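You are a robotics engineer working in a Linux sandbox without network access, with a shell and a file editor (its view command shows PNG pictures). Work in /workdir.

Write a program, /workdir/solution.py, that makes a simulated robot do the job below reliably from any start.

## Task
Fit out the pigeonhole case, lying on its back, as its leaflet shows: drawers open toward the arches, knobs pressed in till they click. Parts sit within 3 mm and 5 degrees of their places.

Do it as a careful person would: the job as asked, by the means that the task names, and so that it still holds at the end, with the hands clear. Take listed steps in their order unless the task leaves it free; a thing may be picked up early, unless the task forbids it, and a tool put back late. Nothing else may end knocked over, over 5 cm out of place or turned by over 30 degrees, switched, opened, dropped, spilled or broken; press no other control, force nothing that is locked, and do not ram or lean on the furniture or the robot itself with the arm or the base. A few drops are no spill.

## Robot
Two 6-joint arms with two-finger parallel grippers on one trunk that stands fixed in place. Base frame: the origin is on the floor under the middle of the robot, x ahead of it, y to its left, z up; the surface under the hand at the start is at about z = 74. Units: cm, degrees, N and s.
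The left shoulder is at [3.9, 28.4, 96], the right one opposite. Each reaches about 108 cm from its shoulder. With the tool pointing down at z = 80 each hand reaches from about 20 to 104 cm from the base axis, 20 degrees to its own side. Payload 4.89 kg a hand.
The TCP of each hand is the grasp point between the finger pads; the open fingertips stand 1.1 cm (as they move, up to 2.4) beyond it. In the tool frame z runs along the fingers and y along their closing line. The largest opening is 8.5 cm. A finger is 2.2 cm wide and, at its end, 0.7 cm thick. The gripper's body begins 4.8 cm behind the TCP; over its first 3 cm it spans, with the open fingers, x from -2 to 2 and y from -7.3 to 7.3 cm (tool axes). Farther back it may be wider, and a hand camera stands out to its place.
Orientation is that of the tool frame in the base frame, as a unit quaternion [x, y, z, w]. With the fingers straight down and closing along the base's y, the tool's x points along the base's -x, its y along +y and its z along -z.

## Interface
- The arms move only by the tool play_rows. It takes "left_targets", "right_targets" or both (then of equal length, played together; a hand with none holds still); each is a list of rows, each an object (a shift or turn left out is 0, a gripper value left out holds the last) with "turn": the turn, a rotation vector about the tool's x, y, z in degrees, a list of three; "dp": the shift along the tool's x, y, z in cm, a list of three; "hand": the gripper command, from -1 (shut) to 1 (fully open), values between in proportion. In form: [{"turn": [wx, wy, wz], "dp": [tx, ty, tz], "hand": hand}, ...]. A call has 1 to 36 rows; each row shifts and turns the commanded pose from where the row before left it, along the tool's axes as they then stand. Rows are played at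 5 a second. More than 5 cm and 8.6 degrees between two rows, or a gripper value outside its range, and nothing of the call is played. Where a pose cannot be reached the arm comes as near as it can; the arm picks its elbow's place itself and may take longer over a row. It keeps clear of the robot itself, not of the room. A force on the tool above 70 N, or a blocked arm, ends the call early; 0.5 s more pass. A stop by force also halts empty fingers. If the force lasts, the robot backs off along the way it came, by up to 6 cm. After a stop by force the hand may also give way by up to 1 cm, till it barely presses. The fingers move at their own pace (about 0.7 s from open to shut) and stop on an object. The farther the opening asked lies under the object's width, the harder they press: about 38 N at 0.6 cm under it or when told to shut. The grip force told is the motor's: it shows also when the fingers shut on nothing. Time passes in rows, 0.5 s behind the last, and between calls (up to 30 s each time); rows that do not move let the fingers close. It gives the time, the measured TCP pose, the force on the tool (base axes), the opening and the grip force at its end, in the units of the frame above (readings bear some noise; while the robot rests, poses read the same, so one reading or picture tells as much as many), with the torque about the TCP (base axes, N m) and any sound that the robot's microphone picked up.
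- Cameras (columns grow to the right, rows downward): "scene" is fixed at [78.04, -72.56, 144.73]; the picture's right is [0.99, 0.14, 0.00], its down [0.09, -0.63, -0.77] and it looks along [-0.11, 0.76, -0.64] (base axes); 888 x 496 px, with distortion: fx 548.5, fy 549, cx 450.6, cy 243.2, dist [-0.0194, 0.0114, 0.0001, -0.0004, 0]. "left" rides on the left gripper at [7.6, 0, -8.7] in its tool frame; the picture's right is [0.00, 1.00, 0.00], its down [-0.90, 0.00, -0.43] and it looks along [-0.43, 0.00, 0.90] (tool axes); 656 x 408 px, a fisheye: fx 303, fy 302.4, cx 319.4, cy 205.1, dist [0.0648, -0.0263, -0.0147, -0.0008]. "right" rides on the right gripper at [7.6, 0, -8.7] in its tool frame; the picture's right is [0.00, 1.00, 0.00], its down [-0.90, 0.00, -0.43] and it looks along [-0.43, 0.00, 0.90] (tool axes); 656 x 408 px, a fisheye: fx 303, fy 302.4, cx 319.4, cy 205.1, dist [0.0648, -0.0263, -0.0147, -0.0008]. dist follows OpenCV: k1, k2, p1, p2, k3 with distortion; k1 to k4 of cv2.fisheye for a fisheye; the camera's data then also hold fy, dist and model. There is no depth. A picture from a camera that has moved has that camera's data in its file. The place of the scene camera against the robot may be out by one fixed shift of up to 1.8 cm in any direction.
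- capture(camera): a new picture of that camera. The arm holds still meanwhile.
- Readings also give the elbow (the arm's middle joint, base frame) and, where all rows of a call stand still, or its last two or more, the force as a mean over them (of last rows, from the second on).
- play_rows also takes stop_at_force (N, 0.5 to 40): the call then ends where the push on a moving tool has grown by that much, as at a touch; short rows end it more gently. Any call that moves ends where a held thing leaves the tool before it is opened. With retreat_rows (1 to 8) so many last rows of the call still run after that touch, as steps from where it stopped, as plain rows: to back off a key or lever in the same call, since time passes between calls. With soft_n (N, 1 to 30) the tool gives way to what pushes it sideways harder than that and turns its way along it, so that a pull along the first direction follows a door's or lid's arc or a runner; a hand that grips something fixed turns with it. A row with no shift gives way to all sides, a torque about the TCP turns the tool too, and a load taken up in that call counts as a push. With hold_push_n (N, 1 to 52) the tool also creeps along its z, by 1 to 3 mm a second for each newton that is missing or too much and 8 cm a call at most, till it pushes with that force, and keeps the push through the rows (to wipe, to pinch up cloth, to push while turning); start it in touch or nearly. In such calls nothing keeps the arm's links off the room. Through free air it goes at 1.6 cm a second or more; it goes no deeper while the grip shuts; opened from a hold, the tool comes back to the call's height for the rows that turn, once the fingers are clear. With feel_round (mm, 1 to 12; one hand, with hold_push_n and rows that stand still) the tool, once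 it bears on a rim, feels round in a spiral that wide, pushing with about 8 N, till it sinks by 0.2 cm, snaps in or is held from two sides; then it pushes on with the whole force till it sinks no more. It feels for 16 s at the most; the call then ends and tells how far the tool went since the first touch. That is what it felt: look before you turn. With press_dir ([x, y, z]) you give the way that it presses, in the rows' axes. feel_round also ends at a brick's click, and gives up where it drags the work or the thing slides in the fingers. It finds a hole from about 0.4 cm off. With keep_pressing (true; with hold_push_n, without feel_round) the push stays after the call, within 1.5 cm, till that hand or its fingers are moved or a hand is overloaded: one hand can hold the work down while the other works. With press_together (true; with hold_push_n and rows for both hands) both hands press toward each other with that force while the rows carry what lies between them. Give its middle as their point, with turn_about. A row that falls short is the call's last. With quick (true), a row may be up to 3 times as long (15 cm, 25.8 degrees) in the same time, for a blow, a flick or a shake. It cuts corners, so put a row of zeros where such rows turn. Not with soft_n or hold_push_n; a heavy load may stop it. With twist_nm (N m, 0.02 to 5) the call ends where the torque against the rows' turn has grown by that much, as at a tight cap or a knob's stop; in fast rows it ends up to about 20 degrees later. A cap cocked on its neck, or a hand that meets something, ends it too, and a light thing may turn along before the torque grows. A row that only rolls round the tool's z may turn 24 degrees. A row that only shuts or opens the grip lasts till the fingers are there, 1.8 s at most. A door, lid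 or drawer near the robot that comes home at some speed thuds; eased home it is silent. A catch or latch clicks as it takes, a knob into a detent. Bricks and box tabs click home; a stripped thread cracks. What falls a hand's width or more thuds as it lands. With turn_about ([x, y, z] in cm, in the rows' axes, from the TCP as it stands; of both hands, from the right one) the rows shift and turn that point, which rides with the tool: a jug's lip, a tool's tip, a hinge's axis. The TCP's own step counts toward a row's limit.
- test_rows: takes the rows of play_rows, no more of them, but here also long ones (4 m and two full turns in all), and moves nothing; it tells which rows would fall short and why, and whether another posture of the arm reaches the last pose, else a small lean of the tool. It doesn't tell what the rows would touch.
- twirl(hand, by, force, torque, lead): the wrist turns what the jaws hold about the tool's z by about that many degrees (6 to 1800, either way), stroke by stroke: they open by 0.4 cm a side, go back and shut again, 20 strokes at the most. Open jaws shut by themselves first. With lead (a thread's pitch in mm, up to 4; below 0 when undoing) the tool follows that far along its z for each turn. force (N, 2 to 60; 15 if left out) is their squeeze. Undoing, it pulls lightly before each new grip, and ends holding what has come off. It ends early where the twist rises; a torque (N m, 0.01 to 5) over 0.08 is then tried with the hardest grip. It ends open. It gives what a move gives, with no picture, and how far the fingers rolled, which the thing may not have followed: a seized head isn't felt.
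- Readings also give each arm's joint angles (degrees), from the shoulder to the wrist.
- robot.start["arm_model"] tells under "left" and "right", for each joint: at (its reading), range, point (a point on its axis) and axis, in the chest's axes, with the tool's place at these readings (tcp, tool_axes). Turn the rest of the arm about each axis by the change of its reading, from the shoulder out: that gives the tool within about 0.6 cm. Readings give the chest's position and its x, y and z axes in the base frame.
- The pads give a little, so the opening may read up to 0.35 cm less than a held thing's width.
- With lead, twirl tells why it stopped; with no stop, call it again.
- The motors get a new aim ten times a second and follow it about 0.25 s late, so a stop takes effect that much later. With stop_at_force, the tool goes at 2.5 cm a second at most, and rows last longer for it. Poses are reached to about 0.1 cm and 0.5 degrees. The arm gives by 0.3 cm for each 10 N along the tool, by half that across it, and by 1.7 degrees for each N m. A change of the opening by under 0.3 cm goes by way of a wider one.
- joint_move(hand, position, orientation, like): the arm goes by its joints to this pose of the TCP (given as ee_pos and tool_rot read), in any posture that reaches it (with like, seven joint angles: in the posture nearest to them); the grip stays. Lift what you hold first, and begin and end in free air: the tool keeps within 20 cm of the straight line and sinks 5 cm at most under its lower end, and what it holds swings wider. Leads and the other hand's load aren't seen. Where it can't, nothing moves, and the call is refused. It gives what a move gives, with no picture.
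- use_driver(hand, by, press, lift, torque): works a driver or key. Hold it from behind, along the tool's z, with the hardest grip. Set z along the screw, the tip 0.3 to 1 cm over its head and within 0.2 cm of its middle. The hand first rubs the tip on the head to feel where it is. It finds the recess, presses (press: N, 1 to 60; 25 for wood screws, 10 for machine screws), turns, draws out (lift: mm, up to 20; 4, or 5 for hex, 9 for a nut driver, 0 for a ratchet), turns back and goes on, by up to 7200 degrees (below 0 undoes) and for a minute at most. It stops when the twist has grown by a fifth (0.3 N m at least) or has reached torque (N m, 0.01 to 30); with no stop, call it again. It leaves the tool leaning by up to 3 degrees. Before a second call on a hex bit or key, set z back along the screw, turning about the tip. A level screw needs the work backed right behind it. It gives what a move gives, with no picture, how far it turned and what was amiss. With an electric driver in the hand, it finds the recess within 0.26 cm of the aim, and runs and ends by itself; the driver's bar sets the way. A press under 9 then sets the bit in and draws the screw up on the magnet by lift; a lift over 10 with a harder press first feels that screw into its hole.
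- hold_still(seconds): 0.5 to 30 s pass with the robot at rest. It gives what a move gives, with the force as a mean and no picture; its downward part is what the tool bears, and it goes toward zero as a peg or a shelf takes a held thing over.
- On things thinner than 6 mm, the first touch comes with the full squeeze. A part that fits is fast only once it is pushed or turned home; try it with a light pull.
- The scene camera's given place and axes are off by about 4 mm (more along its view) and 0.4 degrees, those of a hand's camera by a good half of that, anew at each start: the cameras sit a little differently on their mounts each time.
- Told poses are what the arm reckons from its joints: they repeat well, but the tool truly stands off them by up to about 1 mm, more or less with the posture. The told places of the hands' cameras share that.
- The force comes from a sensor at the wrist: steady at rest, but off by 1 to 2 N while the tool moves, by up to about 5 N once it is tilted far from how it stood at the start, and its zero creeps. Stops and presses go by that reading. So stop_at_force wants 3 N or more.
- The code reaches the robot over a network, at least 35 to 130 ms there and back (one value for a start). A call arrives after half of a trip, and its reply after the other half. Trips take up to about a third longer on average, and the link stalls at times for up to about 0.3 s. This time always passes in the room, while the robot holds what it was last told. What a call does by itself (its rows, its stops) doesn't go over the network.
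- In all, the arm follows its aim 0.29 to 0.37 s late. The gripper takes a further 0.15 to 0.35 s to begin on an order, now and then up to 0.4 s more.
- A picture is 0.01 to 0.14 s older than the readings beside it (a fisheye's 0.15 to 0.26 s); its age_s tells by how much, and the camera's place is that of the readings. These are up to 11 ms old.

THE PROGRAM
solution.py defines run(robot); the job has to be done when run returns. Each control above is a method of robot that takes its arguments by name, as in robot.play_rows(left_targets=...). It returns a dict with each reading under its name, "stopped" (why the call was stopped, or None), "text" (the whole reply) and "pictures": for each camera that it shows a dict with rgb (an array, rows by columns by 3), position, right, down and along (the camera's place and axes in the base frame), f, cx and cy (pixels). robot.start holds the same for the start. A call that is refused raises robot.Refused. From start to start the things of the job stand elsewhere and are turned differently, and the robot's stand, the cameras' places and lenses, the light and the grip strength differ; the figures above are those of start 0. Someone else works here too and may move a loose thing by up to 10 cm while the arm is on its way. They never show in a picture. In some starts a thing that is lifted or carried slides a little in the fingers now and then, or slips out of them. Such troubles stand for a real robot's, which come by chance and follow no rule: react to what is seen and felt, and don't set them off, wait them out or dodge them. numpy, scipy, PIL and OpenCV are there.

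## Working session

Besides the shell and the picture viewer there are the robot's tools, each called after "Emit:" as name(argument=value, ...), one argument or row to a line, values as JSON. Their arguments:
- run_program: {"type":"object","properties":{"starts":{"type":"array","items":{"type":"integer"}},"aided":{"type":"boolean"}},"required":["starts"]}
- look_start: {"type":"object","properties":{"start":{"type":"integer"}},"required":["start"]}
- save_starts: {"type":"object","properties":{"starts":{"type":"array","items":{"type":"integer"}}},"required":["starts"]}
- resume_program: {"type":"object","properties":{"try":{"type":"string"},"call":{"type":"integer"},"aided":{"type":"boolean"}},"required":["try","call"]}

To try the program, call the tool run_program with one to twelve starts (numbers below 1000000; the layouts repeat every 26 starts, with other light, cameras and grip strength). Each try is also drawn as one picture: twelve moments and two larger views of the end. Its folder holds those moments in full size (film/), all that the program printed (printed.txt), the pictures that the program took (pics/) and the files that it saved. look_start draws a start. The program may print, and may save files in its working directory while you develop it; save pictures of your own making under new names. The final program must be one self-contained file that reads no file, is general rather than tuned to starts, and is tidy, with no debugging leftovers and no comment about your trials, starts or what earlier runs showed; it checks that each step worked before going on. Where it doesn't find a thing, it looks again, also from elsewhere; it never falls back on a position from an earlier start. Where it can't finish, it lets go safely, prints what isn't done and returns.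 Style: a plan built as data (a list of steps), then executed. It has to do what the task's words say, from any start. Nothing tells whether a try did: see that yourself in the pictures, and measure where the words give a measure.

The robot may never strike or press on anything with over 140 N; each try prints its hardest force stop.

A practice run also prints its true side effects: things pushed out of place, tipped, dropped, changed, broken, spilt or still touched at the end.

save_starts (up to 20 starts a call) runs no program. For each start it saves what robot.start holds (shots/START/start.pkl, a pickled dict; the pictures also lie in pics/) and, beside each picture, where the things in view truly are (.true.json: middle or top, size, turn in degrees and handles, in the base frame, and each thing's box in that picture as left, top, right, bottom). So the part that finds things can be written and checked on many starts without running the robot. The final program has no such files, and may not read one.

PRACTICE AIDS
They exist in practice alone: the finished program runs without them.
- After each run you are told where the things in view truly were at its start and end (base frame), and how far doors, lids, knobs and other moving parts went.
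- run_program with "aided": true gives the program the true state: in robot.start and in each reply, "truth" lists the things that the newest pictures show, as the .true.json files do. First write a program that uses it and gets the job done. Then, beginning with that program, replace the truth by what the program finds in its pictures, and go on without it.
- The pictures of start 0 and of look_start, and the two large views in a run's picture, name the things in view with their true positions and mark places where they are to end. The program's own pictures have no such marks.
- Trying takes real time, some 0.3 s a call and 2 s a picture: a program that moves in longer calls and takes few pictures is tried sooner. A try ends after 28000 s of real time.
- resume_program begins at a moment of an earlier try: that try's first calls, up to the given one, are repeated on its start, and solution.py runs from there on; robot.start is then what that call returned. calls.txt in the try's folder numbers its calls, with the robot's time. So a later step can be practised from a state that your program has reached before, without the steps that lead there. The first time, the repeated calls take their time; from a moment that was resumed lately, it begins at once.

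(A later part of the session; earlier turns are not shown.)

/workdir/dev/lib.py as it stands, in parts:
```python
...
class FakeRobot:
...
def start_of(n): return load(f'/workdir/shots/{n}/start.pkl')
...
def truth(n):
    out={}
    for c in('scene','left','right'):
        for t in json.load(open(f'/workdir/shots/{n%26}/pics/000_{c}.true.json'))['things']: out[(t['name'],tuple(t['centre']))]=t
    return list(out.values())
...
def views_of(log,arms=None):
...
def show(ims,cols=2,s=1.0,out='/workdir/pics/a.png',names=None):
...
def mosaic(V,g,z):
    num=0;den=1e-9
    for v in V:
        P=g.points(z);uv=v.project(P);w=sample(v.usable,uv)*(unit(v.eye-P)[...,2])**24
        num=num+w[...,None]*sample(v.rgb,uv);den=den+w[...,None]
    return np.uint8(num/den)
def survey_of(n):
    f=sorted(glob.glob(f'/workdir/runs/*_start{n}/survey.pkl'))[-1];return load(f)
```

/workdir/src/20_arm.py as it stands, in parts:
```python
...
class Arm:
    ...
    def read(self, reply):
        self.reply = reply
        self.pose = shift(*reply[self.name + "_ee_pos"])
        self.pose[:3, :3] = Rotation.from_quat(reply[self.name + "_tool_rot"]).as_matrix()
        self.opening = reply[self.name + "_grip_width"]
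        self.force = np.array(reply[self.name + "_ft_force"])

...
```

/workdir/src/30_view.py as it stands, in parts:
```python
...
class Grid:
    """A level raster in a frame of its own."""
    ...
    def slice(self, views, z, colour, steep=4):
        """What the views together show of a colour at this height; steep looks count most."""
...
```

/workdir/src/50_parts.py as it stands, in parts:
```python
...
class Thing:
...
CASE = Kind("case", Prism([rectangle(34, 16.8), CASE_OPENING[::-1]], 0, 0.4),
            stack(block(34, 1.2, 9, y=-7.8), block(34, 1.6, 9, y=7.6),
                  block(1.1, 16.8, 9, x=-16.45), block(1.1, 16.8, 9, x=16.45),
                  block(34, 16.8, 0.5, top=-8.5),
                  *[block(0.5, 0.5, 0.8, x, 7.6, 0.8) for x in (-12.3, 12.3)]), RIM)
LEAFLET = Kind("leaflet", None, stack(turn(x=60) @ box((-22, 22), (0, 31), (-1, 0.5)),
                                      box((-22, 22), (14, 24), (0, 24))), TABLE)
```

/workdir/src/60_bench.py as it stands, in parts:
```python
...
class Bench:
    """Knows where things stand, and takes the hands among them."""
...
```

```bash
cd /workdir && cat src/00_head.py src/10_geometry.py src/20_arm.py
```

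```text
"""Fits out the pigeonhole case as its leaflet shows.

The hand cameras find the case and the parts.  A list of steps, one for each part in
the leaflet's order, is then worked through: choose a grasp that suits both ends of the
way, pick the part, measure it in the fingers, feel it into its place and check it.
Lengths are in cm, angles in degrees, forces in N; poses are 4 x 4 matrices.
"""
import functools
import itertools
from dataclasses import dataclass, field

import cv2
import numpy as np
from scipy.spatial.transform import Rotation

TABLE = 74.0


class Trouble(Exception):
    """Something did not go as planned."""


# ---------------------------------------------------------------------------- geometry

def shift(x=0.0, y=0.0, z=0.0):
    pose = np.eye(4)
    pose[:3, 3] = x, y, z
    return pose


def turn(x=0.0, y=0.0, z=0.0):
    pose = np.eye(4)
    pose[:3, :3] = cv2.Rodrigues(np.radians([x, y, z]).astype(float))[0]
    return pose


def inverse(pose):
    return np.linalg.inv(pose)


def moved(pose, points):
    return np.asarray(points, float) @ pose[:3, :3].T + pose[:3, 3]


def as_step(pose):
    """A pose as six numbers: its shift and its rotation vector."""
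    return np.r_[pose[:3, 3], np.degrees(Rotation.from_matrix(pose[:3, :3]).as_rotvec())]


def as_pose(step):
    return shift(*step[:3]) @ turn(*step[3:])


def heading(pose):
    return np.degrees(np.arctan2(pose[1, 0], pose[0, 0]))


def distance(a, b):
    return np.linalg.norm(a[:3, 3] - b[:3, 3])


def unit(vectors):
    return vectors / (np.linalg.norm(vectors, axis=-1, keepdims=True) + 1e-12)


def line(start, goal, pace=3.0, spin=6.0):
    """Poses on the straight way to the goal, at most `pace` and `spin` apart."""
    step = as_step(inverse(start) @ goal)
    count = int(np.ceil(max(np.linalg.norm(step[:3]) / pace, np.linalg.norm(step[3:]) / spin, 1)))
    return [start @ as_pose(step * (k + 1) / count) for k in range(count)]


def box(x, y, z):
    """A box, given by its three spans, as the matrix that maps the cube [-1, 1] onto it."""
    low, high = np.array([x, y, z], float).T
    return shift(*(low + high) / 2) @ np.diag([*abs(high - low) / 2, 1])


def stack(*groups):
    return np.concatenate([np.reshape(group, (-1, 4, 4)) for group in (*groups, [])])


def gaps(movers, others, far=6.0):
    """For each of the first boxes, how far it is at least from all others (up to `far`)."""
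    least = np.full(len(movers), far)
    size_a, size_b = (np.linalg.norm(b[:, :3, :3], axis=1) for b in (movers, others))
    span_a, span_b = (abs(b[:, :3, :3]).sum(2) for b in (movers, others))
    apart = abs(others[None, :, :3, 3] - movers[:, None, :3, 3]) - span_a[:, None] - span_b
    i, j = np.nonzero(apart.max(2) < far)
    a, b = movers[i, :3, :3].swapaxes(1, 2), others[j, :3, :3].swapaxes(1, 2)
    dirs_a, dirs_b = a / size_a[i, :, None], b / size_b[j, :, None]
    crossed = unit(np.cross(dirs_a[:, :, None], dirs_b[:, None]).reshape(-1, 9, 3))
    axes = np.concatenate([dirs_a, dirs_b, crossed], 1)
    between = (others[j, :3, 3] - movers[i, :3, 3])[:, None]
    along = abs(axes @ np.concatenate([between, a, b], 1).swapaxes(1, 2))
    room = np.where(abs(axes).sum(2) > 0.9, along[..., 0] - along[..., 1:].sum(2), -far)
    np.minimum.at(least, i, room.max(1))
    return least


def hidden(eye, points, boxes):
    """Which points lie behind one of the boxes, seen from the eye."""
    covered = np.zeros(len(points), bool)
    for into in np.linalg.inv(boxes):
        start = moved(into, eye)
        way = moved(into, points) - start + 1e-12
        first, second = (-1 - start) / way, (1 - start) / way
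        enter, leave = np.minimum(first, second).max(1), np.maximum(first, second).min(1)
        covered |= (enter < leave) & (enter < 1) & (leave > 0)
    return covered


# ------------------------------------------------------------------------------- robot

UPPER_ARM, FOREARM, WRIST_SIDE, WRIST_LINK, HAND_LENGTH = 42.5, 39.2, 13.4, 10.0, 24.2
JOINT_LOW = np.array([-150, -60, 12, -75, 25, -171])
JOINT_HIGH = np.array([150, 105, 157, 40, 155, 171])
WIDE_OPEN = 8.5


def down(x, y, z, yaw=0.0, lean=0.0):
    """The fingers point down, the camera looks toward `yaw`; `lean` tips them that way."""
    return shift(x, y, z) @ turn(z=yaw) @ turn(y=180 - lean)


def fingertip(opening):
    """How far the fingertips stand beyond the tool point."""
    return np.sqrt(5.7 ** 2 - (opening / 2 - 0.6) ** 2) - 3.268


@functools.lru_cache(maxsize=None)
def hand_boxes(opening):
    """The gripper in the tool frame: two fingertips, two fingers, links, body, camera."""
    half, end = opening / 2, fingertip(opening)
    elbow = np.array([half + 3.1, end - 4.1])
    knuckle = np.array([6.2 + 0.07 * opening, -5.8 - 0.3 * opening])
    dy, dz = knuckle - elbow
    link = (shift(0, *elbow) @ turn(x=np.degrees(np.arctan2(dz, dy)))
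            @ box((-2, 2), (0, np.hypot(dy, dz)), (-2, 0)))
    side = stack(box((-1.1, 1.1), (half, half + 0.8), (end - 0.7, end)),
                 box((-1.1, 1.1), (half, half + 1.25), (end - 3.8, end - 0.7)),
                 box((-2, 2), (half, half + 3.1), (-8.5, end - 3.8)), link)
    return stack(np.stack([side, np.diag([1, -1, 1, 1]) @ side], 1),
                 box((-2, 2), (-3.9, 3.9), (-8.5, -4.8)),
                 box((-3.8, 3.8), (-3.8, 3.8), (-HAND_LENGTH - 5, -8.3)),
                 box((-5.7, 10.3), (-2, 2), (-11.8, -7.9)))


class Arm:
    """One arm with its gripper and camera."""

    def __init__(self, robot, name):
        self.robot, self.name = robot, name
        self.side = 1 if name == "left" else -1
        self.base = np.array(robot.start["chest position"]) + [6.0, 42.0 * self.side, 0.0]
        self.read(robot.start)
        self.mount = inverse(self.pose) @ View.told_pose(robot.start["pictures"][name])
        self.rest = down(self.base[0] + 30, self.base[1] + 4 * self.side, TABLE + 44)

    def read(self, reply):
        self.reply = reply
        self.pose = shift(*reply[self.name + "_ee_pos"])
        self.pose[:3, :3] = Rotation.from_quat(reply[self.name + "_tool_rot"]).as_matrix()
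        self.opening = reply[self.name + "_grip_width"]
        self.force = np.array(reply[self.name + "_ft_force"])

    def joints(self, pose):
        """Swing, shoulder, elbow, pitch, side tilt and roll for a pose; None if out of reach."""
        x, _, z, point = pose[:3].T
        wrist = point - HAND_LENGTH * z - self.base
        radius = np.hypot(*wrist[:2])
        if radius <= WRIST_SIDE:
            return None
        swing = np.arctan2(wrist[1], wrist[0]) + np.arcsin(WRIST_SIDE * self.side / radius)
        out = np.array([np.cos(swing), np.sin(swing), 0])
        pitch = np.arctan2(-z @ out, -z[2])
        tilt = np.arccos(self.side * (z[0] * out[1] - z[1] * out[0]))
        link = np.cos(pitch) * out - [0, 0, np.sin(pitch)]
        ahead, up = (wrist - WRIST_LINK * link) @ out, (wrist - WRIST_LINK * link)[2]
        bend = (ahead ** 2 + up ** 2 - UPPER_ARM ** 2 - FOREARM ** 2) / (2 * UPPER_ARM * FOREARM)
        if abs(bend) > 1:
            return None
        elbow = np.arccos(bend)
        shoulder = np.arctan2(ahead, up) - np.arctan2(FOREARM * np.sin(elbow),
                                                      UPPER_ARM + FOREARM * bend)
        roll = np.arctan2(link @ pose[:3, 1], -link @ x)
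        return np.degrees([swing, shoulder, elbow, pitch, tilt, roll])

    def reaches(self, pose):
        joints = self.joints(pose)
        return joints is not None and bool(np.all((joints > JOINT_LOW) & (joints < JOINT_HIGH)))

    def frames(self, joints):
        """The frames of the forearm's end, the wrist and the tool."""
        swing, shoulder, elbow, pitch, tilt, roll = joints
        forearm = (shift(*self.base) @ turn(z=swing) @ turn(y=shoulder) @ shift(z=UPPER_ARM)
                   @ turn(y=elbow) @ shift(z=FOREARM))
        wrist = forearm @ turn(y=pitch - shoulder - elbow) @ shift(y=-WRIST_SIDE * self.side)
        tool = (wrist @ shift(WRIST_LINK) @ turn(x=self.side * (tilt - 90)) @ turn(y=180)
                @ turn(z=roll) @ shift(z=HAND_LENGTH))
        return forearm, wrist, tool

    def link_boxes(self, pose):
        forearm, wrist, _ = self.frames(self.joints(pose))
        return stack(forearm @ box((-4.5, 4.5), (-5.5, 5.5), (-FOREARM, 4.5)),
                     wrist @ box((-5.5, WRIST_LINK), (-4.5, 4.5), (-4.5, 4.5)),
                     wrist @ box((-4.5, 4.5), (0, WRIST_SIDE * self.side), (-4.5, 4.5)))

    def boxes(self, pose, opening):
        return stack(pose @ hand_boxes(round(opening, 1)), self.link_boxes(pose))

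    def swept(self, start, goal):
        """Poses one row apart on the joints' straight way, slow at both ends."""
        first, last = self.joints(start), self.joints(goal)
        fine = [self.frames(first + (last - first) * t)[2] for t in np.linspace(0, 1, 9)]
        steps = np.array([as_step(inverse(a) @ b) for a, b in zip(fine, fine[1:])])
        count = 8 * max(np.linalg.norm(steps[:, :3], axis=1).max() / 3.2,
                        np.linalg.norm(steps[:, 3:], axis=1).max() / 6.0)
        count = int(np.ceil(count)) + 1
        even = np.arange(1, count + 1) / count
        eased = even - 0.25 * np.sin(2 * np.pi * even) / (2 * np.pi)
        return [self.frames(first + (last - first) * t)[2] for t in eased]

    def play(self, poses, opening=None, **options):
        """Moves through the poses; returns why it stopped early, if it did."""
        steps = [as_step(inverse(a) @ b) for a, b in zip([self.pose, *poses], poses)]
        rows = [{"dp": step[:3].tolist(), "turn": step[3:].tolist()} for step in steps]
        if opening is not None:
            rows[0]["hand"] = float(np.clip(2 * opening / WIDE_OPEN - 1, -1, 1))
        for first in range(0, len(rows), 36):
            self.read(self.robot.play_rows(**{self.name + "_targets": rows[first:first + 36]},
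                                           **options))
            if self.reply["stopped"]:
                break
        return self.reply["stopped"]

    def move(self, goal, pace=3.0, **options):
        return self.play(line(self.pose, goal, pace), **options)

    def settle(self, goal, within=0.05, tries=4):
        """Takes out what friction in the joints has left of the way to the goal."""
        for _ in range(tries):
            left = as_step(inverse(self.pose) @ goal)
            if max(np.linalg.norm(left[:3]), np.linalg.norm(left[3:]) / 4) < within:
                break
            self.move(goal)

    def grip(self, opening):
        self.play([self.pose], opening)

    def wait(self, seconds=0.5):
        self.read(self.robot.hold_still(seconds=seconds))

    def look(self):
        self.wait()
        return View(self.robot.capture(camera=self.name)["pictures"][self.name], self)
```

```bash
cd /workdir && cat src/30_view.py src/40_shapes.py src/50_parts.py
```

```text
# ---------------------------------------------------------------------------- pictures

class View:
    """A picture of a hand's camera, with the hand's pose at that moment."""

    def __init__(self, picture, arm):
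        self.arm, self.hand, self.opening = arm, arm.pose, arm.opening
        self.focal = np.array([picture["f"], picture["fy"]])
        self.centre = np.array([picture["cx"], picture["cy"]])
        self.lens = np.array(picture["dist"], float)
        self.rgb = np.asarray(picture["rgb"])

    @staticmethod
    def told_pose(picture):
        pose = shift(*picture["position"])
        pose[:3, :3] = np.array([picture["right"], picture["down"], picture["along"]]).T
        return pose

    @property
    def pose(self):
        return self.hand @ self.arm.mount

    @property
    def eye(self):
        return self.pose[:3, 3]

    def project(self, points):
        local = moved(inverse(self.pose), points)
        radius = np.hypot(local[..., 0], local[..., 1]) + 1e-9
        angle = np.minimum(np.arctan2(radius, local[..., 2]), 1.25)
        bent = angle * np.polyval([*self.lens[::-1], 1], angle ** 2)
        return local[..., :2] * (bent / radius)[..., None] * self.focal + self.centre

    def rays(self, pixels):
        """Unit directions, in the camera's frame, through the given pixels."""
        flat = (np.asarray(pixels, float) - self.centre) / self.focal
        bent = np.linalg.norm(flat, axis=-1, keepdims=True) + 1e-9
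        table = np.linspace(0, 1.15, 200)
        angle = np.interp(bent, table * np.polyval([*self.lens[::-1], 1], table ** 2), table)
        return np.concatenate([flat / bent * np.sin(angle), np.cos(angle)], -1)

    def smooth(self):
        return cv2.GaussianBlur(self.rgb.astype(np.float32), (0, 0), 0.7)

    def usable(self):
        """1 where the picture shows the room, 0 on the gripper and outside the lens."""
        height, width = self.rgb.shape[:2]
        pixels = np.mgrid[1.5:width:4, 1.5:height:4].T
        rays = self.rays(pixels.reshape(-1, 2))
        mount = self.arm.mount
        free = ~hidden(mount[:3, 3], moved(mount, 30 * rays), hand_boxes(round(self.opening, 1))[:9])
        free = (free & (rays[:, 2] > 0.53)).reshape(pixels.shape[:2]).astype(np.float32)
        return cv2.resize(cv2.erode(free, np.ones((3, 3))), (width, height))

    def tones(self):
        """How warm, green and light each pixel is, against the table's blue."""
        red, green, blue = cv2.split(np.log(self.smooth + 4))
        tones = cv2.merge([red - blue, green - (red + blue) / 2, (red + green + blue) / 3])
        room = tones[::4, ::4][self.usable[::4, ::4] > 0.9]
        room = room[room[:, 2] > np.percentile(room[:, 2], 10)]
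        return tones - np.median(room[room[:, 0] < np.percentile(room[:, 0], 6) + 0.08], axis=0)


def sample(image, pixels):
    pixels = np.asarray(pixels, np.float32)
    return cv2.remap(image, pixels[..., 0], pixels[..., 1], cv2.INTER_LINEAR)


def ramp(values, low, high):
    return np.clip((values - low) / (high - low), 0, 1)


def table_top(warm, green, light):
    """For the table's colour, against the floor's and the wall's; wood may lie anywhere."""
    return np.interp(warm, [0.1, 0.2, 0.5, 0.7], [1, -1, -1, 0])


def orange(warm, green, light):
    return 2 * ramp(warm, 0.65, 0.85) * ramp(green, 0.04, 0.1) - 1


def lit_wood(warm, green, light):
    return np.clip(light + warm / 2, 0, 1.1) * ramp(warm, 0.15, 0.35)


def walnut(warm, green, light):
    """1 for dark wood, -1 for the table and the mat, 0 for what else may stand before it."""
    wood = ramp(warm, 0.2, 0.36)
    return wood * ramp(green + 0.1 * np.maximum(light, -0.2), 0.035, 0.005) + wood - 1


def paper(warm, green, light):
    return 2 * ramp(light, 0.15, 0.35) * ramp(warm, 0.12, 0.2) * ramp(warm, 0.65, 0.5) - 1


class Grid:
    """A level raster in a frame of its own."""

    def __init__(self, frame, xs, ys, cell):
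        self.frame, self.cell = frame, cell
        self.xy = np.mgrid[xs[0]:xs[1]:cell, ys[0]:ys[1]:cell].T
        self.shape = self.xy.shape[:2]

    def points(self, z):
        return moved(self.frame, np.dstack([self.xy, np.full(self.shape, z - self.frame[2, 3])]))

    def slice(self, views, z, colour, steep=4):
        """What the views together show of a colour at this height; steep looks count most."""
        points = self.points(z)
        total, weights = np.zeros(self.shape, np.float32), 0.03
        for view in views:
            pixels = view.project(points)
            weight = sample(view.usable, pixels) * unit(view.eye - points)[..., 2] ** steep
            total += weight * colour(*cv2.split(sample(view.tones, pixels)))
            weights = weights + weight
        return (total / weights).astype(np.float32)

    def match(self, layers, yaws, apart=2.0):
        """The places where a pattern fits, best first, as (score, pose).

        Each layer is a slice, the pattern's points on it, and the weight of their mean.
        """
        best, best_yaw = np.full(self.shape, -9, np.float32), np.zeros(self.shape)
        for yaw in yaws:
            score = 0
            for image, points, weight in layers:
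                cells = np.rint(points @ turn(z=-yaw)[:2, :2] / self.cell).astype(int)
                reach = abs(cells).max(0)
                kernel = np.zeros(2 * reach[::-1] + 1, np.float32)
                np.add.at(kernel, tuple((cells + reach).T[::-1]), weight / len(cells))
                score = score + cv2.filter2D(image, -1, kernel, borderType=cv2.BORDER_CONSTANT)
            best_yaw[score > best] = yaw
            best = np.maximum(best, score)
        peaks = best >= cv2.dilate(best, np.ones((2 * int(apart / self.cell) + 1,) * 2))
        order = np.argsort(-best[peaks])[:24]
        return [(score, self.frame @ shift(*xy) @ turn(z=yaw)) for score, xy, yaw
                in zip(best[peaks][order], self.xy[peaks][order], best_yaw[peaks][order])]


# ------------------------------------------------------------------------------ shapes
# Every thing's frame has its origin in the middle of its top face, with z upward.

UP = np.array([0.0, 0.0, 1.0])


def rectangle(width, depth, x=0.0, y=0.0):
    return np.array([(-1, -1), (1, -1), (1, 1), (-1, 1)]) * (width / 2, depth / 2) + (x, y)


def mirrored(right_half):
    """An outline from its right half, which is listed from front to back."""
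    return np.r_[right_half, np.array(right_half)[::-1] * (-1, 1)]


def walk(outline, spacing, margin=0.0):
    """Points along a counter-clockwise outline, and the outward normal at each."""
    points, normals = [], []
    for a, b in zip(outline, np.roll(outline, -1, 0)):
        length = np.linalg.norm(b - a)
        count = max(1, round((length - 2 * margin) / spacing))
        if length > 2 * margin:
            way = (b - a) / length
            points += [a + way * (margin + (length - 2 * margin) * (k + 0.5) / count)
                       for k in range(count)]
            normals += [(way[1], -way[0])] * count
    return np.array(points), np.array(normals)


def level(xy, z=0.0):
    return np.c_[xy, np.full(len(xy), z)]


class Prism:
    """A flat-topped shape with upright sides.  Light tops also stand out from their sides."""

    def __init__(self, outlines, height, spacing=0.3, light=True):
        self.outlines, self.height, self.light = outlines, height, light
        walks = [walk(outline, spacing, 0.08) for outline in outlines]
        self.points, self.normals = (level(np.concatenate(part)) for part in zip(*walks))
        self.corners = []
        for outline in outlines:
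            ways = level(unit(np.roll(outline, -1, 0) - outline))
            for corner, before, after in zip(outline, np.roll(ways, 1, 0), ways):
                if np.cross(before, after)[2] > 0.7 and height:
                    self.corners += [([*corner, -depth], np.cross(before, UP), np.cross(after, UP))
                                     for depth in np.arange(0.25, height - 0.1, spacing)]

    def pattern(self, margin):
        """Points just inside and just outside the top's edge."""
        return [(self.points + side * margin * self.normals)[:, :2] for side in (-1, 1)]

    def edges(self, eye):
        """The edges that show from the eye: points, directions and which way is out."""
        facing = np.sum(unit(eye - self.points) * self.normals, 1)
        top = (facing < 0.02) | (self.light & (facing > 0.1))
        foot = (facing > (0.1 if self.light else 0.02)) & (self.height > 0)
        along = np.cross(UP, self.normals)
        found = [(self.points[top], along[top], self.normals[top]),
                 (self.points[foot] - self.height * UP, along[foot], self.normals[foot] - UP)]
        if self.corners:
            points, first, second = np.array(self.corners).swapaxes(0, 1)
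            rim = np.sum((eye - points) * first, 1) * np.sum((eye - points) * second, 1) < 0
            found.append((points[rim], 0 * points[rim] + UP, (first + second)[rim]))
        return [np.concatenate(part) for part in zip(*found)]


class Turned:
    """A round shape, given by radius and depth down its side."""

    light = False

    def __init__(self, profile):
        flat, slopes = walk(np.array(profile, float)[::-1], 0.04)
        flat, slopes = flat[flat[:, 0] > 0.01], slopes[flat[:, 0] > 0.01]
        angles = np.radians(np.arange(0, 360, 4))
        rounds = np.c_[np.cos(angles), np.sin(angles), 0 * angles][:, None]
        self.points = (rounds * flat[:, :1] + UP * flat[:, 1:]).reshape(-1, 3)
        self.normals = (rounds * slopes[:, :1] + UP * slopes[:, 1:]).reshape(-1, 3)

    def edges(self, eye):
        sight = unit(eye - self.points)
        rim = abs(np.sum(sight * self.normals, 1)) < 0.04
        return self.points[rim], np.cross(self.normals[rim], sight[rim]), self.normals[rim]


def find_edges(view, shape, pose, blockers, reach):
    """Looks across each edge of the shape, `reach` pixels either way, for it in the picture.

    Returns the edge's points, and in the picture: where they are, the way across, and
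    the contrast there.
    """
    points, along, out = shape.edges(moved(inverse(pose), view.eye))
    pixels = view.project(moved(pose, points))
    shown = sample(view.usable, pixels[None])[0] > 0.99 if len(points) else np.zeros(0, bool)
    shown[shown] = ~hidden(view.eye, moved(pose, points[shown]), blockers)
    points, along, out, pixels = points[shown], along[shown], out[shown], pixels[shown]
    if not len(points):
        return points, pixels, pixels, np.zeros(0)
    tangent = unit(view.project(moved(pose, points + 0.01 * along)) - pixels)
    across = tangent[:, ::-1] * (1, -1)
    outward = view.project(moved(pose, points + 0.01 * out)) - pixels
    across *= np.sign(np.sum(across * outward, 1))[:, None]
    offsets = np.arange(-reach - 1.5, reach + 1.6, 0.5)
    probes = pixels[:, None] + offsets[:, None] * across[:, None]
    profile = sum(sample(view.smooth, probes + k * tangent[:, None]) for k in (-1.2, 0, 1.2)) / 3
    drop, offsets = profile[:, :-4] - profile[:, 4:], offsets[2:-2]
    contrast = np.linalg.norm(drop, axis=2) / np.sqrt(3)
    if shape.light:
        contrast = np.where((points[:, 2:] == 0) & (drop[..., 0] < 0), 0.3, 1) * contrast
    peak = (contrast[:, 1:-1] >= contrast[:, :-2]) & (contrast[:, 1:-1] > contrast[:, 2:])
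    liking = peak * np.sqrt(contrast[:, 1:-1]) * np.exp(-0.5 * (offsets[1:-1] / reach) ** 2)
    rows, best = np.arange(len(points)), liking.argmax(1) + 1
    before, at, after = (contrast[rows, best + k] for k in (-1, 0, 1))
    offset = offsets[best] + 0.25 * ((after - before) / (2 * at - before - after + 1e-6)).clip(-2, 2)
    return points, pixels + offset[:, None] * across, across, at * peak.any(1)


def fit(views, shape, pose, spread, blockers=stack(), reaches=(5, 3, 2), calibrate=()):
    """Fits a shape's pose to the edges in the views.

    `spread` tells how far each of the pose's six numbers may be off (0: known).  The
    camera mounts of the arms in `calibrate` are fitted along.  Returns the pose and the
    share of the edges that the pictures bear out.
    """
    spread = np.r_[spread, [0.4, 0.4, 0.4, 0.5, 0.5, 0.5] * len(calibrate)]
    mounts, free = [arm.mount for arm in calibrate], np.flatnonzero(spread)

    def placed(values):
        steps = np.zeros(len(spread))
        steps[free] = values * spread[free]
        for k, arm in enumerate(calibrate):
            arm.mount = mounts[k] @ as_pose(steps[6 * k + 6:6 * k + 12])
        return pose @ as_pose(steps[:6])

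    def misses(values):
        guess = placed(values)
        return np.concatenate([np.sum((view.project(moved(guess, points)) - seen) * across, 1)
                               for view, (points, seen, across, _) in zip(views, edges)])

    values, ones = np.zeros(len(free)), np.eye(len(free))
    for reach in reaches:
        edges = [find_edges(view, shape, placed(values), blockers, reach) for view in views]
        weights = ramp(np.concatenate([edge[3] for edge in edges]), 2, 12)
        if weights.sum() < 8:
            return placed(0 * values), 0.0
        miss = misses(values)
        slopes = np.stack([misses(values + 0.01 * one) - miss for one in ones], 1) / 0.01
        change = 0 * values
        for _ in range(12):
            pull = slopes.T * weights / (1 + ((miss + slopes @ change) / (0.2 * reach)) ** 2)
            change = -np.linalg.solve(pull @ slopes + ones, pull @ miss + values)
        values = values + change
    return placed(values), float(np.mean((abs(misses(values)) < 0.9) & (weights > 0.2)))


# --------------------------------------------------------------- the case and its parts
# In the case's frame, y points from the drawers to the arches.

RIM = TABLE + 9.3
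TABLE_DEPTH = 70
GROOVES = (-8.2, 0.0, 8.2)
BAYS = (-12.3, -4.1, 4.1, 12.3)


@dataclass(eq=False)
class Kind:
    name: str
    shape: object
    boxes: np.ndarray
    top: float


@dataclass(eq=False)
class Thing:
    kind: Kind
    pose: np.ndarray
    fitted: bool = False

    @property
    def boxes(self):
        return self.pose @ self.kind.boxes


def block(width, depth, height, x=0.0, y=0.0, top=0.0):
    return box((x - width / 2, x + width / 2), (y - depth / 2, y + depth / 2), (top - height, top))


CASE_OPENING = mirrored([
    (0.55, -7.6), (0.55, -7.2), (7.65, -7.2), (7.65, -7.6), (8.75, -7.6), (8.75, -7.2),
    (15.9, -7.2), (15.9, -3.2), (16.2, -3.2), (16.2, -2.5), (15.9, -2.5), (15.9, 4.15),
    (16.2, 4.15), (16.2, 6.8), (8.75, 6.8), (8.75, 7.2), (7.65, 7.2), (7.65, 6.8),
    (0.55, 6.8), (0.55, 7.2)])
CASE = Kind("case", Prism([rectangle(34, 16.8), CASE_OPENING[::-1]], 0, 0.4),
            stack(block(34, 1.2, 9, y=-7.8), block(34, 1.6, 9, y=7.6),
                  block(1.1, 16.8, 9, x=-16.45), block(1.1, 16.8, 9, x=16.45),
                  block(34, 16.8, 0.5, top=-8.5),
                  *[block(0.5, 0.5, 0.8, x, 7.6, 0.8) for x in (-12.3, 12.3)]), RIM)
LEAFLET = Kind("leaflet", None, stack(turn(x=60) @ box((-22, 22), (0, 31), (-1, 0.5)),
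                                      box((-22, 22), (14, 24), (0, 24))), TABLE)
```

```bash
cd /workdir && cat src/60_bench.py dev/lib.py dev/hook.py dev/mont.py
```

```text
# ------------------------------------------------------- the table and what stands on it

class Bench:
    """Knows where things stand, and takes the hands among them."""

    def __init__(self, robot):
        self.arms = [Arm(robot, "left"), Arm(robot, "right")]
        self.views = [View(robot.start["pictures"][arm.name], arm) for arm in self.arms]
        self.room = stack(box((-20, 14), (-55, 55), (0, 95)))
        self.unknown = stack(box((22, 150), (-150, 150), (0, TABLE + 27.5)))
        self.things, self.calibrated = [], []
        self.case = self.table = self.length = self.active = None

    # ---- moving

    def obstacles(self, *without):
        return stack(self.room, self.unknown,
                     *[thing.boxes for thing in self.things if thing not in without])

    def clearance(self, arm, poses, load=None):
        """The least room that the arm and its load have at these poses."""
        other, = [one for one in self.arms if one is not arm]
        parked = other.rest if self.active else other.pose
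        movers = stack(*[arm.boxes(pose, arm.opening) for pose in poses],
                       *[pose @ load.boxes for pose in poses if load])
        return gaps(movers, stack(self.obstacles(), other.boxes(parked, other.opening))).min()

    def route(self, arm, goal, load=None):
        """Poses on a clear way to the goal, no higher than they need be."""
        def raised(pose, height):
            pose = shift(z=max(0, height - pose[2, 3])) @ pose
            inward = shift(*np.sign(np.hypot(*(pose[:2, 3] - arm.base[:2])) - 50)
                           * unit(arm.base[:2] - pose[:2, 3]))
            for _ in range(25):
                if arm.reaches(pose):
                    break
                pose = inward @ pose
            return pose

        ways = []
        for height in TABLE + np.array([0, 18, 24, 30, 36, 42]):
            stops = [arm.pose, raised(arm.pose, height), raised(goal, height), goal]
            if any(arm.joints(stop) is None for stop in stops):
                continue
            way = [pose for a, b in zip(stops, stops[1:]) if not np.allclose(a, b)
                   for pose in arm.swept(a, b)] or [goal]
            room = self.clearance(arm, way[1:] or way, load)
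            if room > min(2.5, self.clearance(arm, [goal], load) - 0.3):
                return way
            ways.append((room, way))
        room, way = max(ways, key=lambda entry: entry[0], default=(0, None))
        if room < 0.4:
            raise Trouble(f"no clear way for the {arm.name} hand")
        return way

    def travel(self, arm, goal, load=None):
        """Takes one hand to the goal; the other one waits by its shoulder."""
        if self.active not in (None, arm):
            self.travel(self.active, self.active.rest)
        self.active = self.active and arm
        arm.play(self.route(arm, goal, load))
        if distance(arm.pose, goal) > 1.5:
            raise Trouble(f"the {arm.name} hand did not get where it was sent")

    def nearest(self, point):
        return sorted(self.arms, key=lambda arm: np.hypot(*(point[:2] - arm.base[:2])))

    def look_at(self, arm, point, height, yaws, leans=(0, 15, 30)):
        """Takes a picture of a point from above, if the hand can get there."""
        for lean, yaw in itertools.product(leans, yaws):
            pose = down(0, 0, height, yaw, lean)
            camera = pose @ arm.mount
            sight = camera[:3, :3] @ (0, -0.24, 1)
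            spot = camera[:3, 3] + sight * (point[2] - camera[2, 3]) / sight[2]
            pose = shift(*(point - spot)[:2]) @ pose
            if arm.reaches(pose) and self.clearance(arm, [pose]) > 1.5:
                self.travel(arm, pose)
                self.views.append(arm.look())
                return self.views[-1:]
        return []

    # ---- getting to know the place

    def explore(self):
        for arm in self.arms:
            arm.play(arm.swept(arm.pose, down(*arm.pose[:2, 3] * 0.95, TABLE + 39)))
        for arm in self.arms:
            self.travel(arm, arm.rest)
        self.active = self.arms[0]
        self.find_case()
        self.find_table()
        self.survey(0)
        self.find_leaflet()
        for arm in self.arms:
            if any(view.arm is arm for view in self.views[2:]):
                self.calibrate(arm)

    def find_case(self):
        grid = Grid(np.eye(4), (20, 105), (-90, 60), 1.0)
        inside = np.mgrid[-16:17, -8:9].reshape(2, -1).T
        around = walk(rectangle(42, 25), 0.5)[0]
        for y in (25, -30, 0, -60, None):
            image = grid.slice(self.views, RIM - 4, orange, 1)
            score, rough = grid.match([(image, inside, 1), (image, around, -0.5)], range(0, 180, 5))[0]
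            if score > 0.5 and self.fit_case(shift(z=RIM) @ rough):
                return
            if y is not None:
                spot = np.array([60, y, TABLE])
                self.look_at(self.nearest(spot)[0], spot, TABLE + 40, (0, 30, -30))
        raise Trouble("the case was not found")

    def fit_case(self, rough):
        """Looks at the case from above and fits its rim, either way round."""
        centre = rough[:3, 3]
        arm = self.nearest(centre)[0]
        ahead = np.degrees(np.arctan2(*(centre - arm.base)[1::-1]))
        views = [view for x, yaw in ((-6, -110), (6, -20), (-6, 70), (6, 150)) for view in
                 self.look_at(arm, moved(rough, (x, 0, 0)), TABLE + 31.5, [ahead + yaw])]
        grid = Grid(rough, (-30, 30), (-21, 21), 0.25)
        image = grid.slice(views, RIM, lit_wood)
        inside, outside = CASE.shape.pattern(0.4)
        _, pose = grid.match([(image, inside, 1), (image, outside, -1)], np.arange(-30, 31, 1.5))[0]
        mount, tried = arm.mount, []
        for _ in range(4):
            pose, support = fit(views, CASE.shape, pose @ turn(z=180), (0.5, 0.5, 0, 0, 0, 1),
                                reaches=(9, 6, 4, 3, 2), calibrate=[arm])
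            tried.append((support, pose, arm.mount))
        support, pose, arm.mount = max([*tried, (0.8, None, mount)], key=lambda entry: entry[0])
        if pose is not None:
            self.case = Thing(CASE, pose)
            self.things.append(self.case)
        return pose is not None

    def find_table(self):
        """Finds the table's frame: x runs along its front edge, from its left corner."""
        centre = self.case.pose[:3, 3]
        grid = Grid(shift(*centre), (-70, 70), (-70, 70), 1.0)
        blue = grid.slice(self.views, TABLE, table_top, 2).ravel()
        blue, points = np.maximum(blue, 0.3 * blue), grid.points(TABLE).reshape(-1, 3) - centre
        fits = []
        for yaw in np.arange(-170, -10) + round(np.degrees(np.arctan2(centre[1], centre[0]))):
            x, y, _ = moved(turn(z=-yaw), points).T
            total = np.histogram2d(x, y, 200, [(-100, 100)] * 2, weights=blue)[0].cumsum(0).cumsum(1)
            strips = total[:, TABLE_DEPTH:] - total[:, :-TABLE_DEPTH]
            front = np.argmax((strips[115:].max(0) - strips[:85].min(0))[50:90]) + 50
            left, right = strips[:85, front].argmin(), strips[115:, front].argmax() + 115
            fits.append((strips[right, front] - strips[left, front], yaw, left, right, front))
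        _, yaw, left, right, front = max(fits)
        self.table = shift(*centre[:2]) @ turn(z=yaw) @ shift(left - 99, front - 99, TABLE)
        self.length = right - left
        self.room = stack(self.room, self.table @ box((-10, 150), (-10, TABLE_DEPTH), (-9, 0)),
                          self.table @ box((-10, 150), (TABLE_DEPTH - 2, 90), (0, 99)))

    def survey(self, turn_no):
        """Photographs the table round the case, from other spots in each turn."""
        middle = moved(inverse(self.table), self.case.pose[:3, 3])[0]
        main = self.nearest(self.case.pose[:3, 3])[0]
        xs = [x for x in middle + np.arange(-45, 55, 18) - 9 * (turn_no % 2)
              if 0 < x < self.length]
        spots = [(x, 9 + 6 * turn_no % 12, 40) for x in xs] + [(x, 35 - 6 * turn_no % 12, -40)
                                                              for x in xs[::-1]]
        for arm in self.nearest(self.case.pose[:3, 3])[::-1]:
            for k, (x, y, yaw) in enumerate(spots):
                spot = moved(self.table, (x, y, 3))
                near = np.hypot(*(spot - main.base)[:2]) < 80
                if arm is (main if near else self.nearest(spot)[0]):
                    back = heading(self.table) + 90
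                    ahead = np.degrees(np.arctan2(*(spot - arm.base)[1::-1]))
                    self.look_at(arm, spot, TABLE + 30.5,
                                 (back + yaw * (-1) ** (k + turn_no), back, ahead))

    def find_leaflet(self):
        grid = Grid(self.table, (-10, self.length), (25, TABLE_DEPTH + 10), 0.6)
        xs, layers = np.linspace(-19.5, 19.5, 27), []
        for height in (0.5, 5, 10, 15):
            image = grid.slice(self.views, TABLE + height, paper, 2)
            y = max(1, height * np.tan(np.radians(30)))
            layers += [(image, np.c_[xs, 0 * xs + y], 1),
                       (image, np.array([(x, y) for x in (-23, -22, 22, 23)]), -0.3)]
        layers.append((layers[0][0], np.c_[xs, 0 * xs - 1], -1))
        score, pose = grid.match(layers, np.arange(-39, 40, 1.5))[0]
        if score < 1.5:
            raise Trouble("the leaflet was not found")
        self.things.append(Thing(LEAFLET, pose))
        self.unknown = stack(self.table @ box((0, self.length), (0, TABLE_DEPTH), (0, 11)))

    def calibrate(self, arm):
        """Finds how the camera sits on the hand, from pictures of the case's rim."""
        ahead = np.degrees(np.arctan2(*(self.case.pose[:3, 3] - arm.base)[1::-1]))
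        views = []
        for x, height, yaw, lean in ((-9, 18, -125, 0), (9, 18, -60, 0), (0, 27, -15, 12),
                                     (-9, 17, 20, 12), (9, 24, 70, 0), (0, 18, 130, 0)):
            views += self.look_at(arm, moved(self.case.pose, (x, 0, 0)), TABLE + height,
                                  ahead + yaw * np.array([1, 0.7, 0.4, 0]), (lean, lean + 15))
        pose, support = fit(views, CASE.shape, self.case.pose, (0.5, 0.5, 0, 0, 0, 1),
                            reaches=(9, 6, 4, 3, 2), calibrate=[arm])
        if support < 0.6:
            raise Trouble(f"the {arm.name} camera could not be calibrated")
        self.case.pose = pose
        self.calibrated.append(arm)


"""dev: load the src files into one namespace"""
import glob,pickle,sys,os,time
import numpy as np
np.set_printoptions(precision=2,suppress=True,linewidth=170)
for _f in sorted(glob.glob('/workdir/src/*.py')):
    exec(compile(open(_f).read(),_f,'exec'))
class FakeRobot:
    def __init__(s,start): s.start=start
def load(f): return pickle.load(open(f,'rb'))
def start_of(n): return load(f'/workdir/shots/{n}/start.pkl')
import json
def truth(n):
    out={}
    for c in('scene','left','right'):
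        for t in json.load(open(f'/workdir/shots/{n%26}/pics/000_{c}.true.json'))['things']: out[(t['name'],tuple(t['centre']))]=t
    return list(out.values())
_PIC=start_of(0)['pictures']['left']
def views_of(log,arms=None):
    if arms is None:
        r=FakeRobot(start_of(0));arms={k:Arm(r,k) for k in('left','right')}
        for d in log: arms[d['arm']].mount=d['mount'].copy()
    V=[]
    for d in log:
        a=arms[d['arm']];a.pose=d['hand'];a.opening=d['opening']
        v=View(dict(_PIC,rgb=cv2.imdecode(d['rgb'],1)),a);v.tag=d['tag'];V.append(v)
    return V,arms
def show(ims,cols=2,s=1.0,out='/workdir/pics/a.png',names=None):
    o=[]
    for k,i in enumerate(ims):
        if i.dtype!=np.uint8: i=np.uint8(np.clip(i,0,1)*255)
        i=np.dstack([i]*3) if i.ndim==2 else i[...,::-1]
        i=np.ascontiguousarray(cv2.resize(i,None,fx=s,fy=s,interpolation=cv2.INTER_CUBIC if s>1 else cv2.INTER_AREA))
        cv2.putText(i,str(names[k] if names else k),(4,14),0,.5,(0,255,255));o.append(i)
    H=max(i.shape[0] for i in o);W=max(i.shape[1] for i in o)
    o=[cv2.copyMakeBorder(i,0,H-i.shape[0]+2,0,W-i.shape[1]+2,0) for i in o]
    while len(o)%cols: o.append(o[0]*0)
    cv2.imwrite(out,np.vstack([np.hstack(o[k:k+cols]) for k in range(0,len(o),cols)]))
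def mosaic(V,g,z):
    num=0;den=1e-9
    for v in V:
        P=g.points(z);uv=v.project(P);w=sample(v.usable,uv)*(unit(v.eye-P)[...,2])**24
        num=num+w[...,None]*sample(v.rgb,uv);den=den+w[...,None]
    return np.uint8(num/den)
def survey_of(n):
    f=sorted(glob.glob(f'/workdir/runs/*_start{n}/survey.pkl'))[-1];return load(f)

# ---- dev hook
import pickle as _pickle, time as _time, traceback as _tb
_LOG=[]
_vi=View.__init__
def _init(self,picture,arm):
    _vi(self,picture,arm)
    import sys
    f=sys._getframe(1);names=[]
    while f and len(names)<5: names.append(f.f_code.co_name);f=f.f_back
    _LOG.append(dict(tag='/'.join(names[1:4]),arm=arm.name,hand=arm.pose,opening=arm.opening,mount=arm.mount,time=arm.reply['time'],rgb=cv2.imencode('.png',self.rgb)[1]))
    self.no=len(_LOG)-1
View.__init__=_init
_fit=fit
def fit(views,shape,pose,spread,*a,**k):
    q,s=_fit(views,shape,pose,spread,*a,**k)
    if k.get('calibrate'): print('calib',k['calibrate'][0].name,len(views),q[:2,3].round(2),round(heading(q),2),'support',round(s,2),k['calibrate'][0].mount[:3,3].round(2))
    return q,s
def run(robot):
    b=Bench(robot)
    try:
        b.explore()
    except Exception: print(_tb.format_exc())
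    print('table',b.table[:2,3].round(1),heading(b.table).round(),b.length,[(t.kind.name,t.pose[:2,3].round(1),heading(t.pose).round(1)) for t in b.things],len(_LOG))
    _pickle.dump(dict(log=_LOG,table=b.table,length=b.length,things=[(t.kind.name,t.pose) for t in b.things],mounts={a.name:a.mount for a in b.arms}),open('survey.pkl','wb'))
import sys,cv2,numpy as np
def mont(files,cols=2,s=1.4,out='pics/a.png',crop=None,gamma=0.8):
    ims=[]
    for f in files:
        i=cv2.imread(f) if isinstance(f,str) else f
        if crop: i=i[crop[1]:crop[3],crop[0]:crop[2]]
        i=cv2.resize(i,None,fx=s,fy=s,interpolation=cv2.INTER_CUBIC)
        i=(255*(i/255.)**gamma).astype(np.uint8)
        if isinstance(f,str): cv2.putText(i,f.split('/')[-1],(4,14),0,.5,(0,255,255))
        ims.append(i)
    while len(ims)%cols: ims.append(ims[0]*0)
    cv2.imwrite(out,np.vstack([np.hstack(ims[k:k+cols]) for k in range(0,len(ims),cols)]))
if __name__=='__main__':
    mont(sys.argv[3:],int(sys.argv[1]),float(sys.argv[2]))
```

View /workdir/start0/pics/000_scene.png

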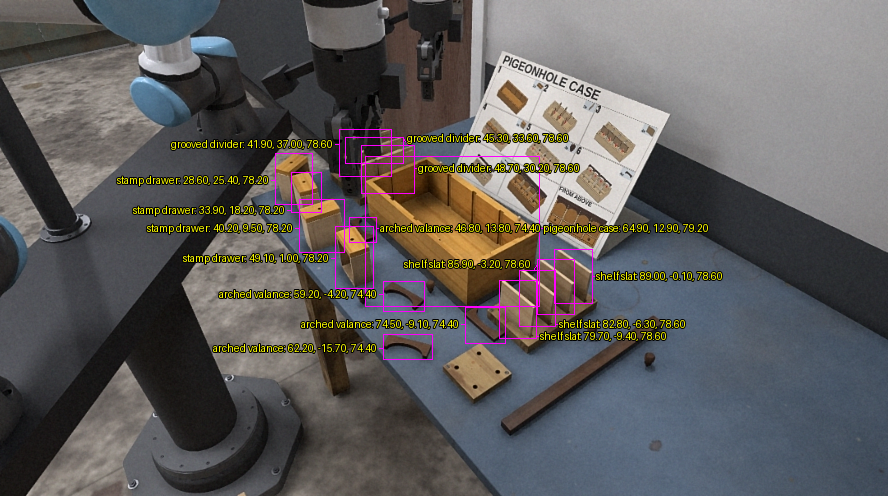

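```bash
cd /workdir && cat dev/t8.py; python -c "
exec(open('dev/lib.py').read())
for t in truth(0): print(t)
D=survey_of(0);print([(i,d['tag'],d['arm']) for i,d in enumerate(D['log'])])
"; ls runs/011_start0; cat runs/011_start0/printed.txt
```

```text
exec(open('/workdir/dev/lib.py').read())
for n in range(14):
    D=survey_of(n);V,arms=views_of(D['log'][:6])
    for d in D['log'][:2]: arms[d['arm']].mount=d['mount']
    b=Bench(FakeRobot(start_of(n)));b.arms=list(arms.values());b.views=V[:2];q=V[2:]
    def look_at(*a,**k): b.views.append(q.pop(0));return b.views[-1:]
    b.look_at=look_at
    t=time.time();b.find_case();b.find_table()
    print(n,b.case.pose[:2,3],round(heading(b.case.pose),1),b.table[:2,3],heading(b.table).round(),b.length,moved(inverse(b.table),b.case.pose[:3,3]),round(time.time()-t,1))
{'name': 'pigeonhole case', 'centre': [64.9, 12.9, 79.2], 'size': [34.0, 16.8, 9.8], 'yaw': -45.0, 'tilt': 0, 'foot_top_z': [74.3, 84.1], 'box': [402, 31, 611, 278]}
{'name': 'grooved divider', 'centre': [41.9, 37.0, 78.6], 'size': [1.0, 14.6, 8.5], 'yaw': -45.0, 'tilt': 0, 'foot_top_z': [74.4, 82.9], 'box': [589, 11, 645, 102]}
{'name': 'grooved divider', 'centre': [45.3, 33.6, 78.6], 'size': [1.0, 14.6, 8.5], 'yaw': -45.0, 'tilt': 0, 'foot_top_z': [74.4, 82.9], 'box': [581, 25, 636, 113]}
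{'name': 'grooved divider', 'centre': [48.7, 30.2, 78.6], 'size': [1.0, 14.6, 8.5], 'yaw': -45.0, 'tilt': 0, 'foot_top_z': [74.4, 82.9], 'box': [571, 41, 627, 126]}
{'name': 'shelf slat', 'centre': [79.7, -9.4, 78.6], 'size': [7.7, 0.6, 8.5], 'yaw': -45.0, 'tilt': 0, 'foot_top_z': [74.4, 82.9], 'box': [364, 222, 410, 275]}
{'name': 'stamp drawer', 'centre': [28.6, 25.4, 78.2], 'size': [7.0, 3.8, 8.5], 'yaw': -107.0, 'tilt': 0, 'foot_top_z': [74.0, 82.5], 'box': [528, -71, 626, 26]}
{'name': 'arched valance', 'centre': [46.8, 13.8, 74.4], 'size': [7.7, 2.6, 0.9], 'yaw': 128.0, 'tilt': 0, 'foot_top_z': [74.0, 74.9], 'box': [500, 30, 550, 82]}
{'name': 'shelf slat', 'centre': [82.8, -6.3, 78.6], 'size': [7.7, 0.6, 8.5], 'yaw': -45.0, 'tilt': 0, 'foot_top_z': [74.4, 82.9], 'box': [381, 238, 426, 290]}
{'name': 'stamp drawer', 'centre': [40.2, 9.5, 78.2], 'size': [7.0, 3.8, 8.5], 'yaw': 38.0, 'tilt': 0, 'foot_top_z': [74.0, 82.5], 'box': [477, -34, 561, 52]}
{'name': 'arched valance', 'centre': [62.2, -15.7, 74.4], 'size': [7.7, 2.6, 0.9], 'yaw': -10.0, 'tilt': 0, 'foot_top_z': [74.0, 74.9], 'box': [337, 109, 364, 161]}
{'name': 'shelf slat', 'centre': [85.9, -3.2, 78.6], 'size': [7.7, 0.6, 8.5], 'yaw': -45.0, 'tilt': 0, 'foot_top_z': [74.4, 82.9], 'box': [397, 252, 428, 303]}
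{'name': 'stamp drawer', 'centre': [33.9, 18.2, 78.2], 'size': [7.0, 3.8, 8.5], 'yaw': -55.0, 'tilt': 0, 'foot_top_z': [74.0, 82.5], 'box': [514, -56, 604, 36]}
{'name': 'arched valance', 'centre': [59.2, -4.2, 74.4], 'size': [7.7, 2.6, 0.9], 'yaw': -30.0, 'tilt': 0, 'foot_top_z': [74.0, 74.9], 'box': [401, 93, 446, 145]}
{'name': 'shelf slat', 'centre': [89.0, -0.1, 78.6], 'size': [7.7, 0.6, 8.5], 'yaw': -45.0, 'tilt': 0, 'foot_top_z': [74.4, 82.9], 'box': [410, 290, 429, 314]}
{'name': 'stamp drawer', 'centre': [49.1, 1.0, 78.2], 'size': [7.0, 3.8, 8.5], 'yaw': 127.0, 'tilt': 0, 'foot_top_z': [74.0, 82.5], 'box': [431, 23, 514, 90]}
{'name': 'arched valance', 'centre': [74.5, -9.1, 74.4], 'size': [7.7, 2.6, 0.9], 'yaw': 137.0, 'tilt': 0, 'foot_top_z': [74.0, 74.9], 'box': [364, 186, 407, 227]}
[(0, 'run/<module>/_run_code', 'left'), (1, 'run/<module>/_run_code', 'right'), (2, 'look_at/fit_case/find_case', 'left'), (3, 'look_at/fit_case/find_case', 'left'), (4, 'look_at/fit_case/find_case', 'left'), (5, 'look_at/fit_case/find_case', 'left'), (6, 'look_at/survey/explore', 'right'), (7, 'look_at/survey/explore', 'right'), (8, 'look_at/survey/explore', 'left'), (9, 'look_at/survey/explore', 'left'), (10, 'look_at/survey/explore', 'left'), (11, 'look_at/survey/explore', 'left'), (12, 'look_at/survey/explore', 'left'), (13, 'look_at/survey/explore', 'left'), (14, 'look_at/survey/explore', 'left'), (15, 'look_at/calibrate/explore', 'left'), (16, 'look_at/calibrate/explore', 'left'), (17, 'look_at/calibrate/explore', 'left'), (18, 'look_at/calibrate/explore', 'left'), (19, 'look_at/calibrate/explore', 'left'), (20, 'look_at/calibrate/explore', 'left'), (21, 'look_at/calibrate/explore', 'right'), (22, 'look_at/calibrate/explore', 'right'), (23, 'look_at/calibrate/explore', 'right'),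 (24, 'look_at/calibrate/explore', 'right'), (25, 'look_at/calibrate/explore', 'right'), (26, 'look_at/calibrate/explore', 'right')]
calls.txt
film
film.png
pics
printed.txt
solution.py
survey.pkl
calib left 4 [64.89 12.82] 135.02 support 0.64 [ 7.17  0.15 -8.49]
calib left 4 [64.89 12.82] -44.99 support 1.0 [ 7.2   0.15 -8.48]
calib left 6 [64.89 12.81] -45.03 support 0.98 [ 7.19  0.1  -8.48]
calib right 6 [64.89 12.88] -44.89 support 0.98 [ 7.7  -0.19 -8.91]
table [18.4 22.6] -45.0 122.0 [('case', array([64.9, 12.9]), np.float64(-44.9)), ('leaflet', array([79.1, 23.6]), np.float64(-40.5))] 27
```

```bash
cd /workdir && cat > dev/t9.py <<'EOF'
exec(open('/workdir/dev/lib.py').read())
def bench_of(n):
    D=survey_of(n);V,arms=views_of(D['log'])
    for k,a in arms.items(): a.mount=D['mounts'][k]
    b=Bench(FakeRobot(start_of(n)));b.arms=[arms['left'],arms['right']];b.views=V
    b.table=D['table'];b.length=D['length']
    b.things=[Thing({'case':CASE,'leaflet':LEAFLET}[k],p) for k,p in D['things']];b.case=b.things[0]
    return b
if __name__=='__main__':
    n=int(sys.argv[1]);b=bench_of(n)
    g=Grid(b.table,(0,100),(0,62),0.125)
    V=b.views[2:]
    show([mosaic(V,g,75)[::-1],mosaic(V,g,82.8)[::-1],g.slice(V,75.0,walnut)[::-1]*.5+.5,g.slice(V,82.8,lit_wood)[::-1]],2,1.0)
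EOF
python dev/t9.py 0
```

```text
(no output)
```

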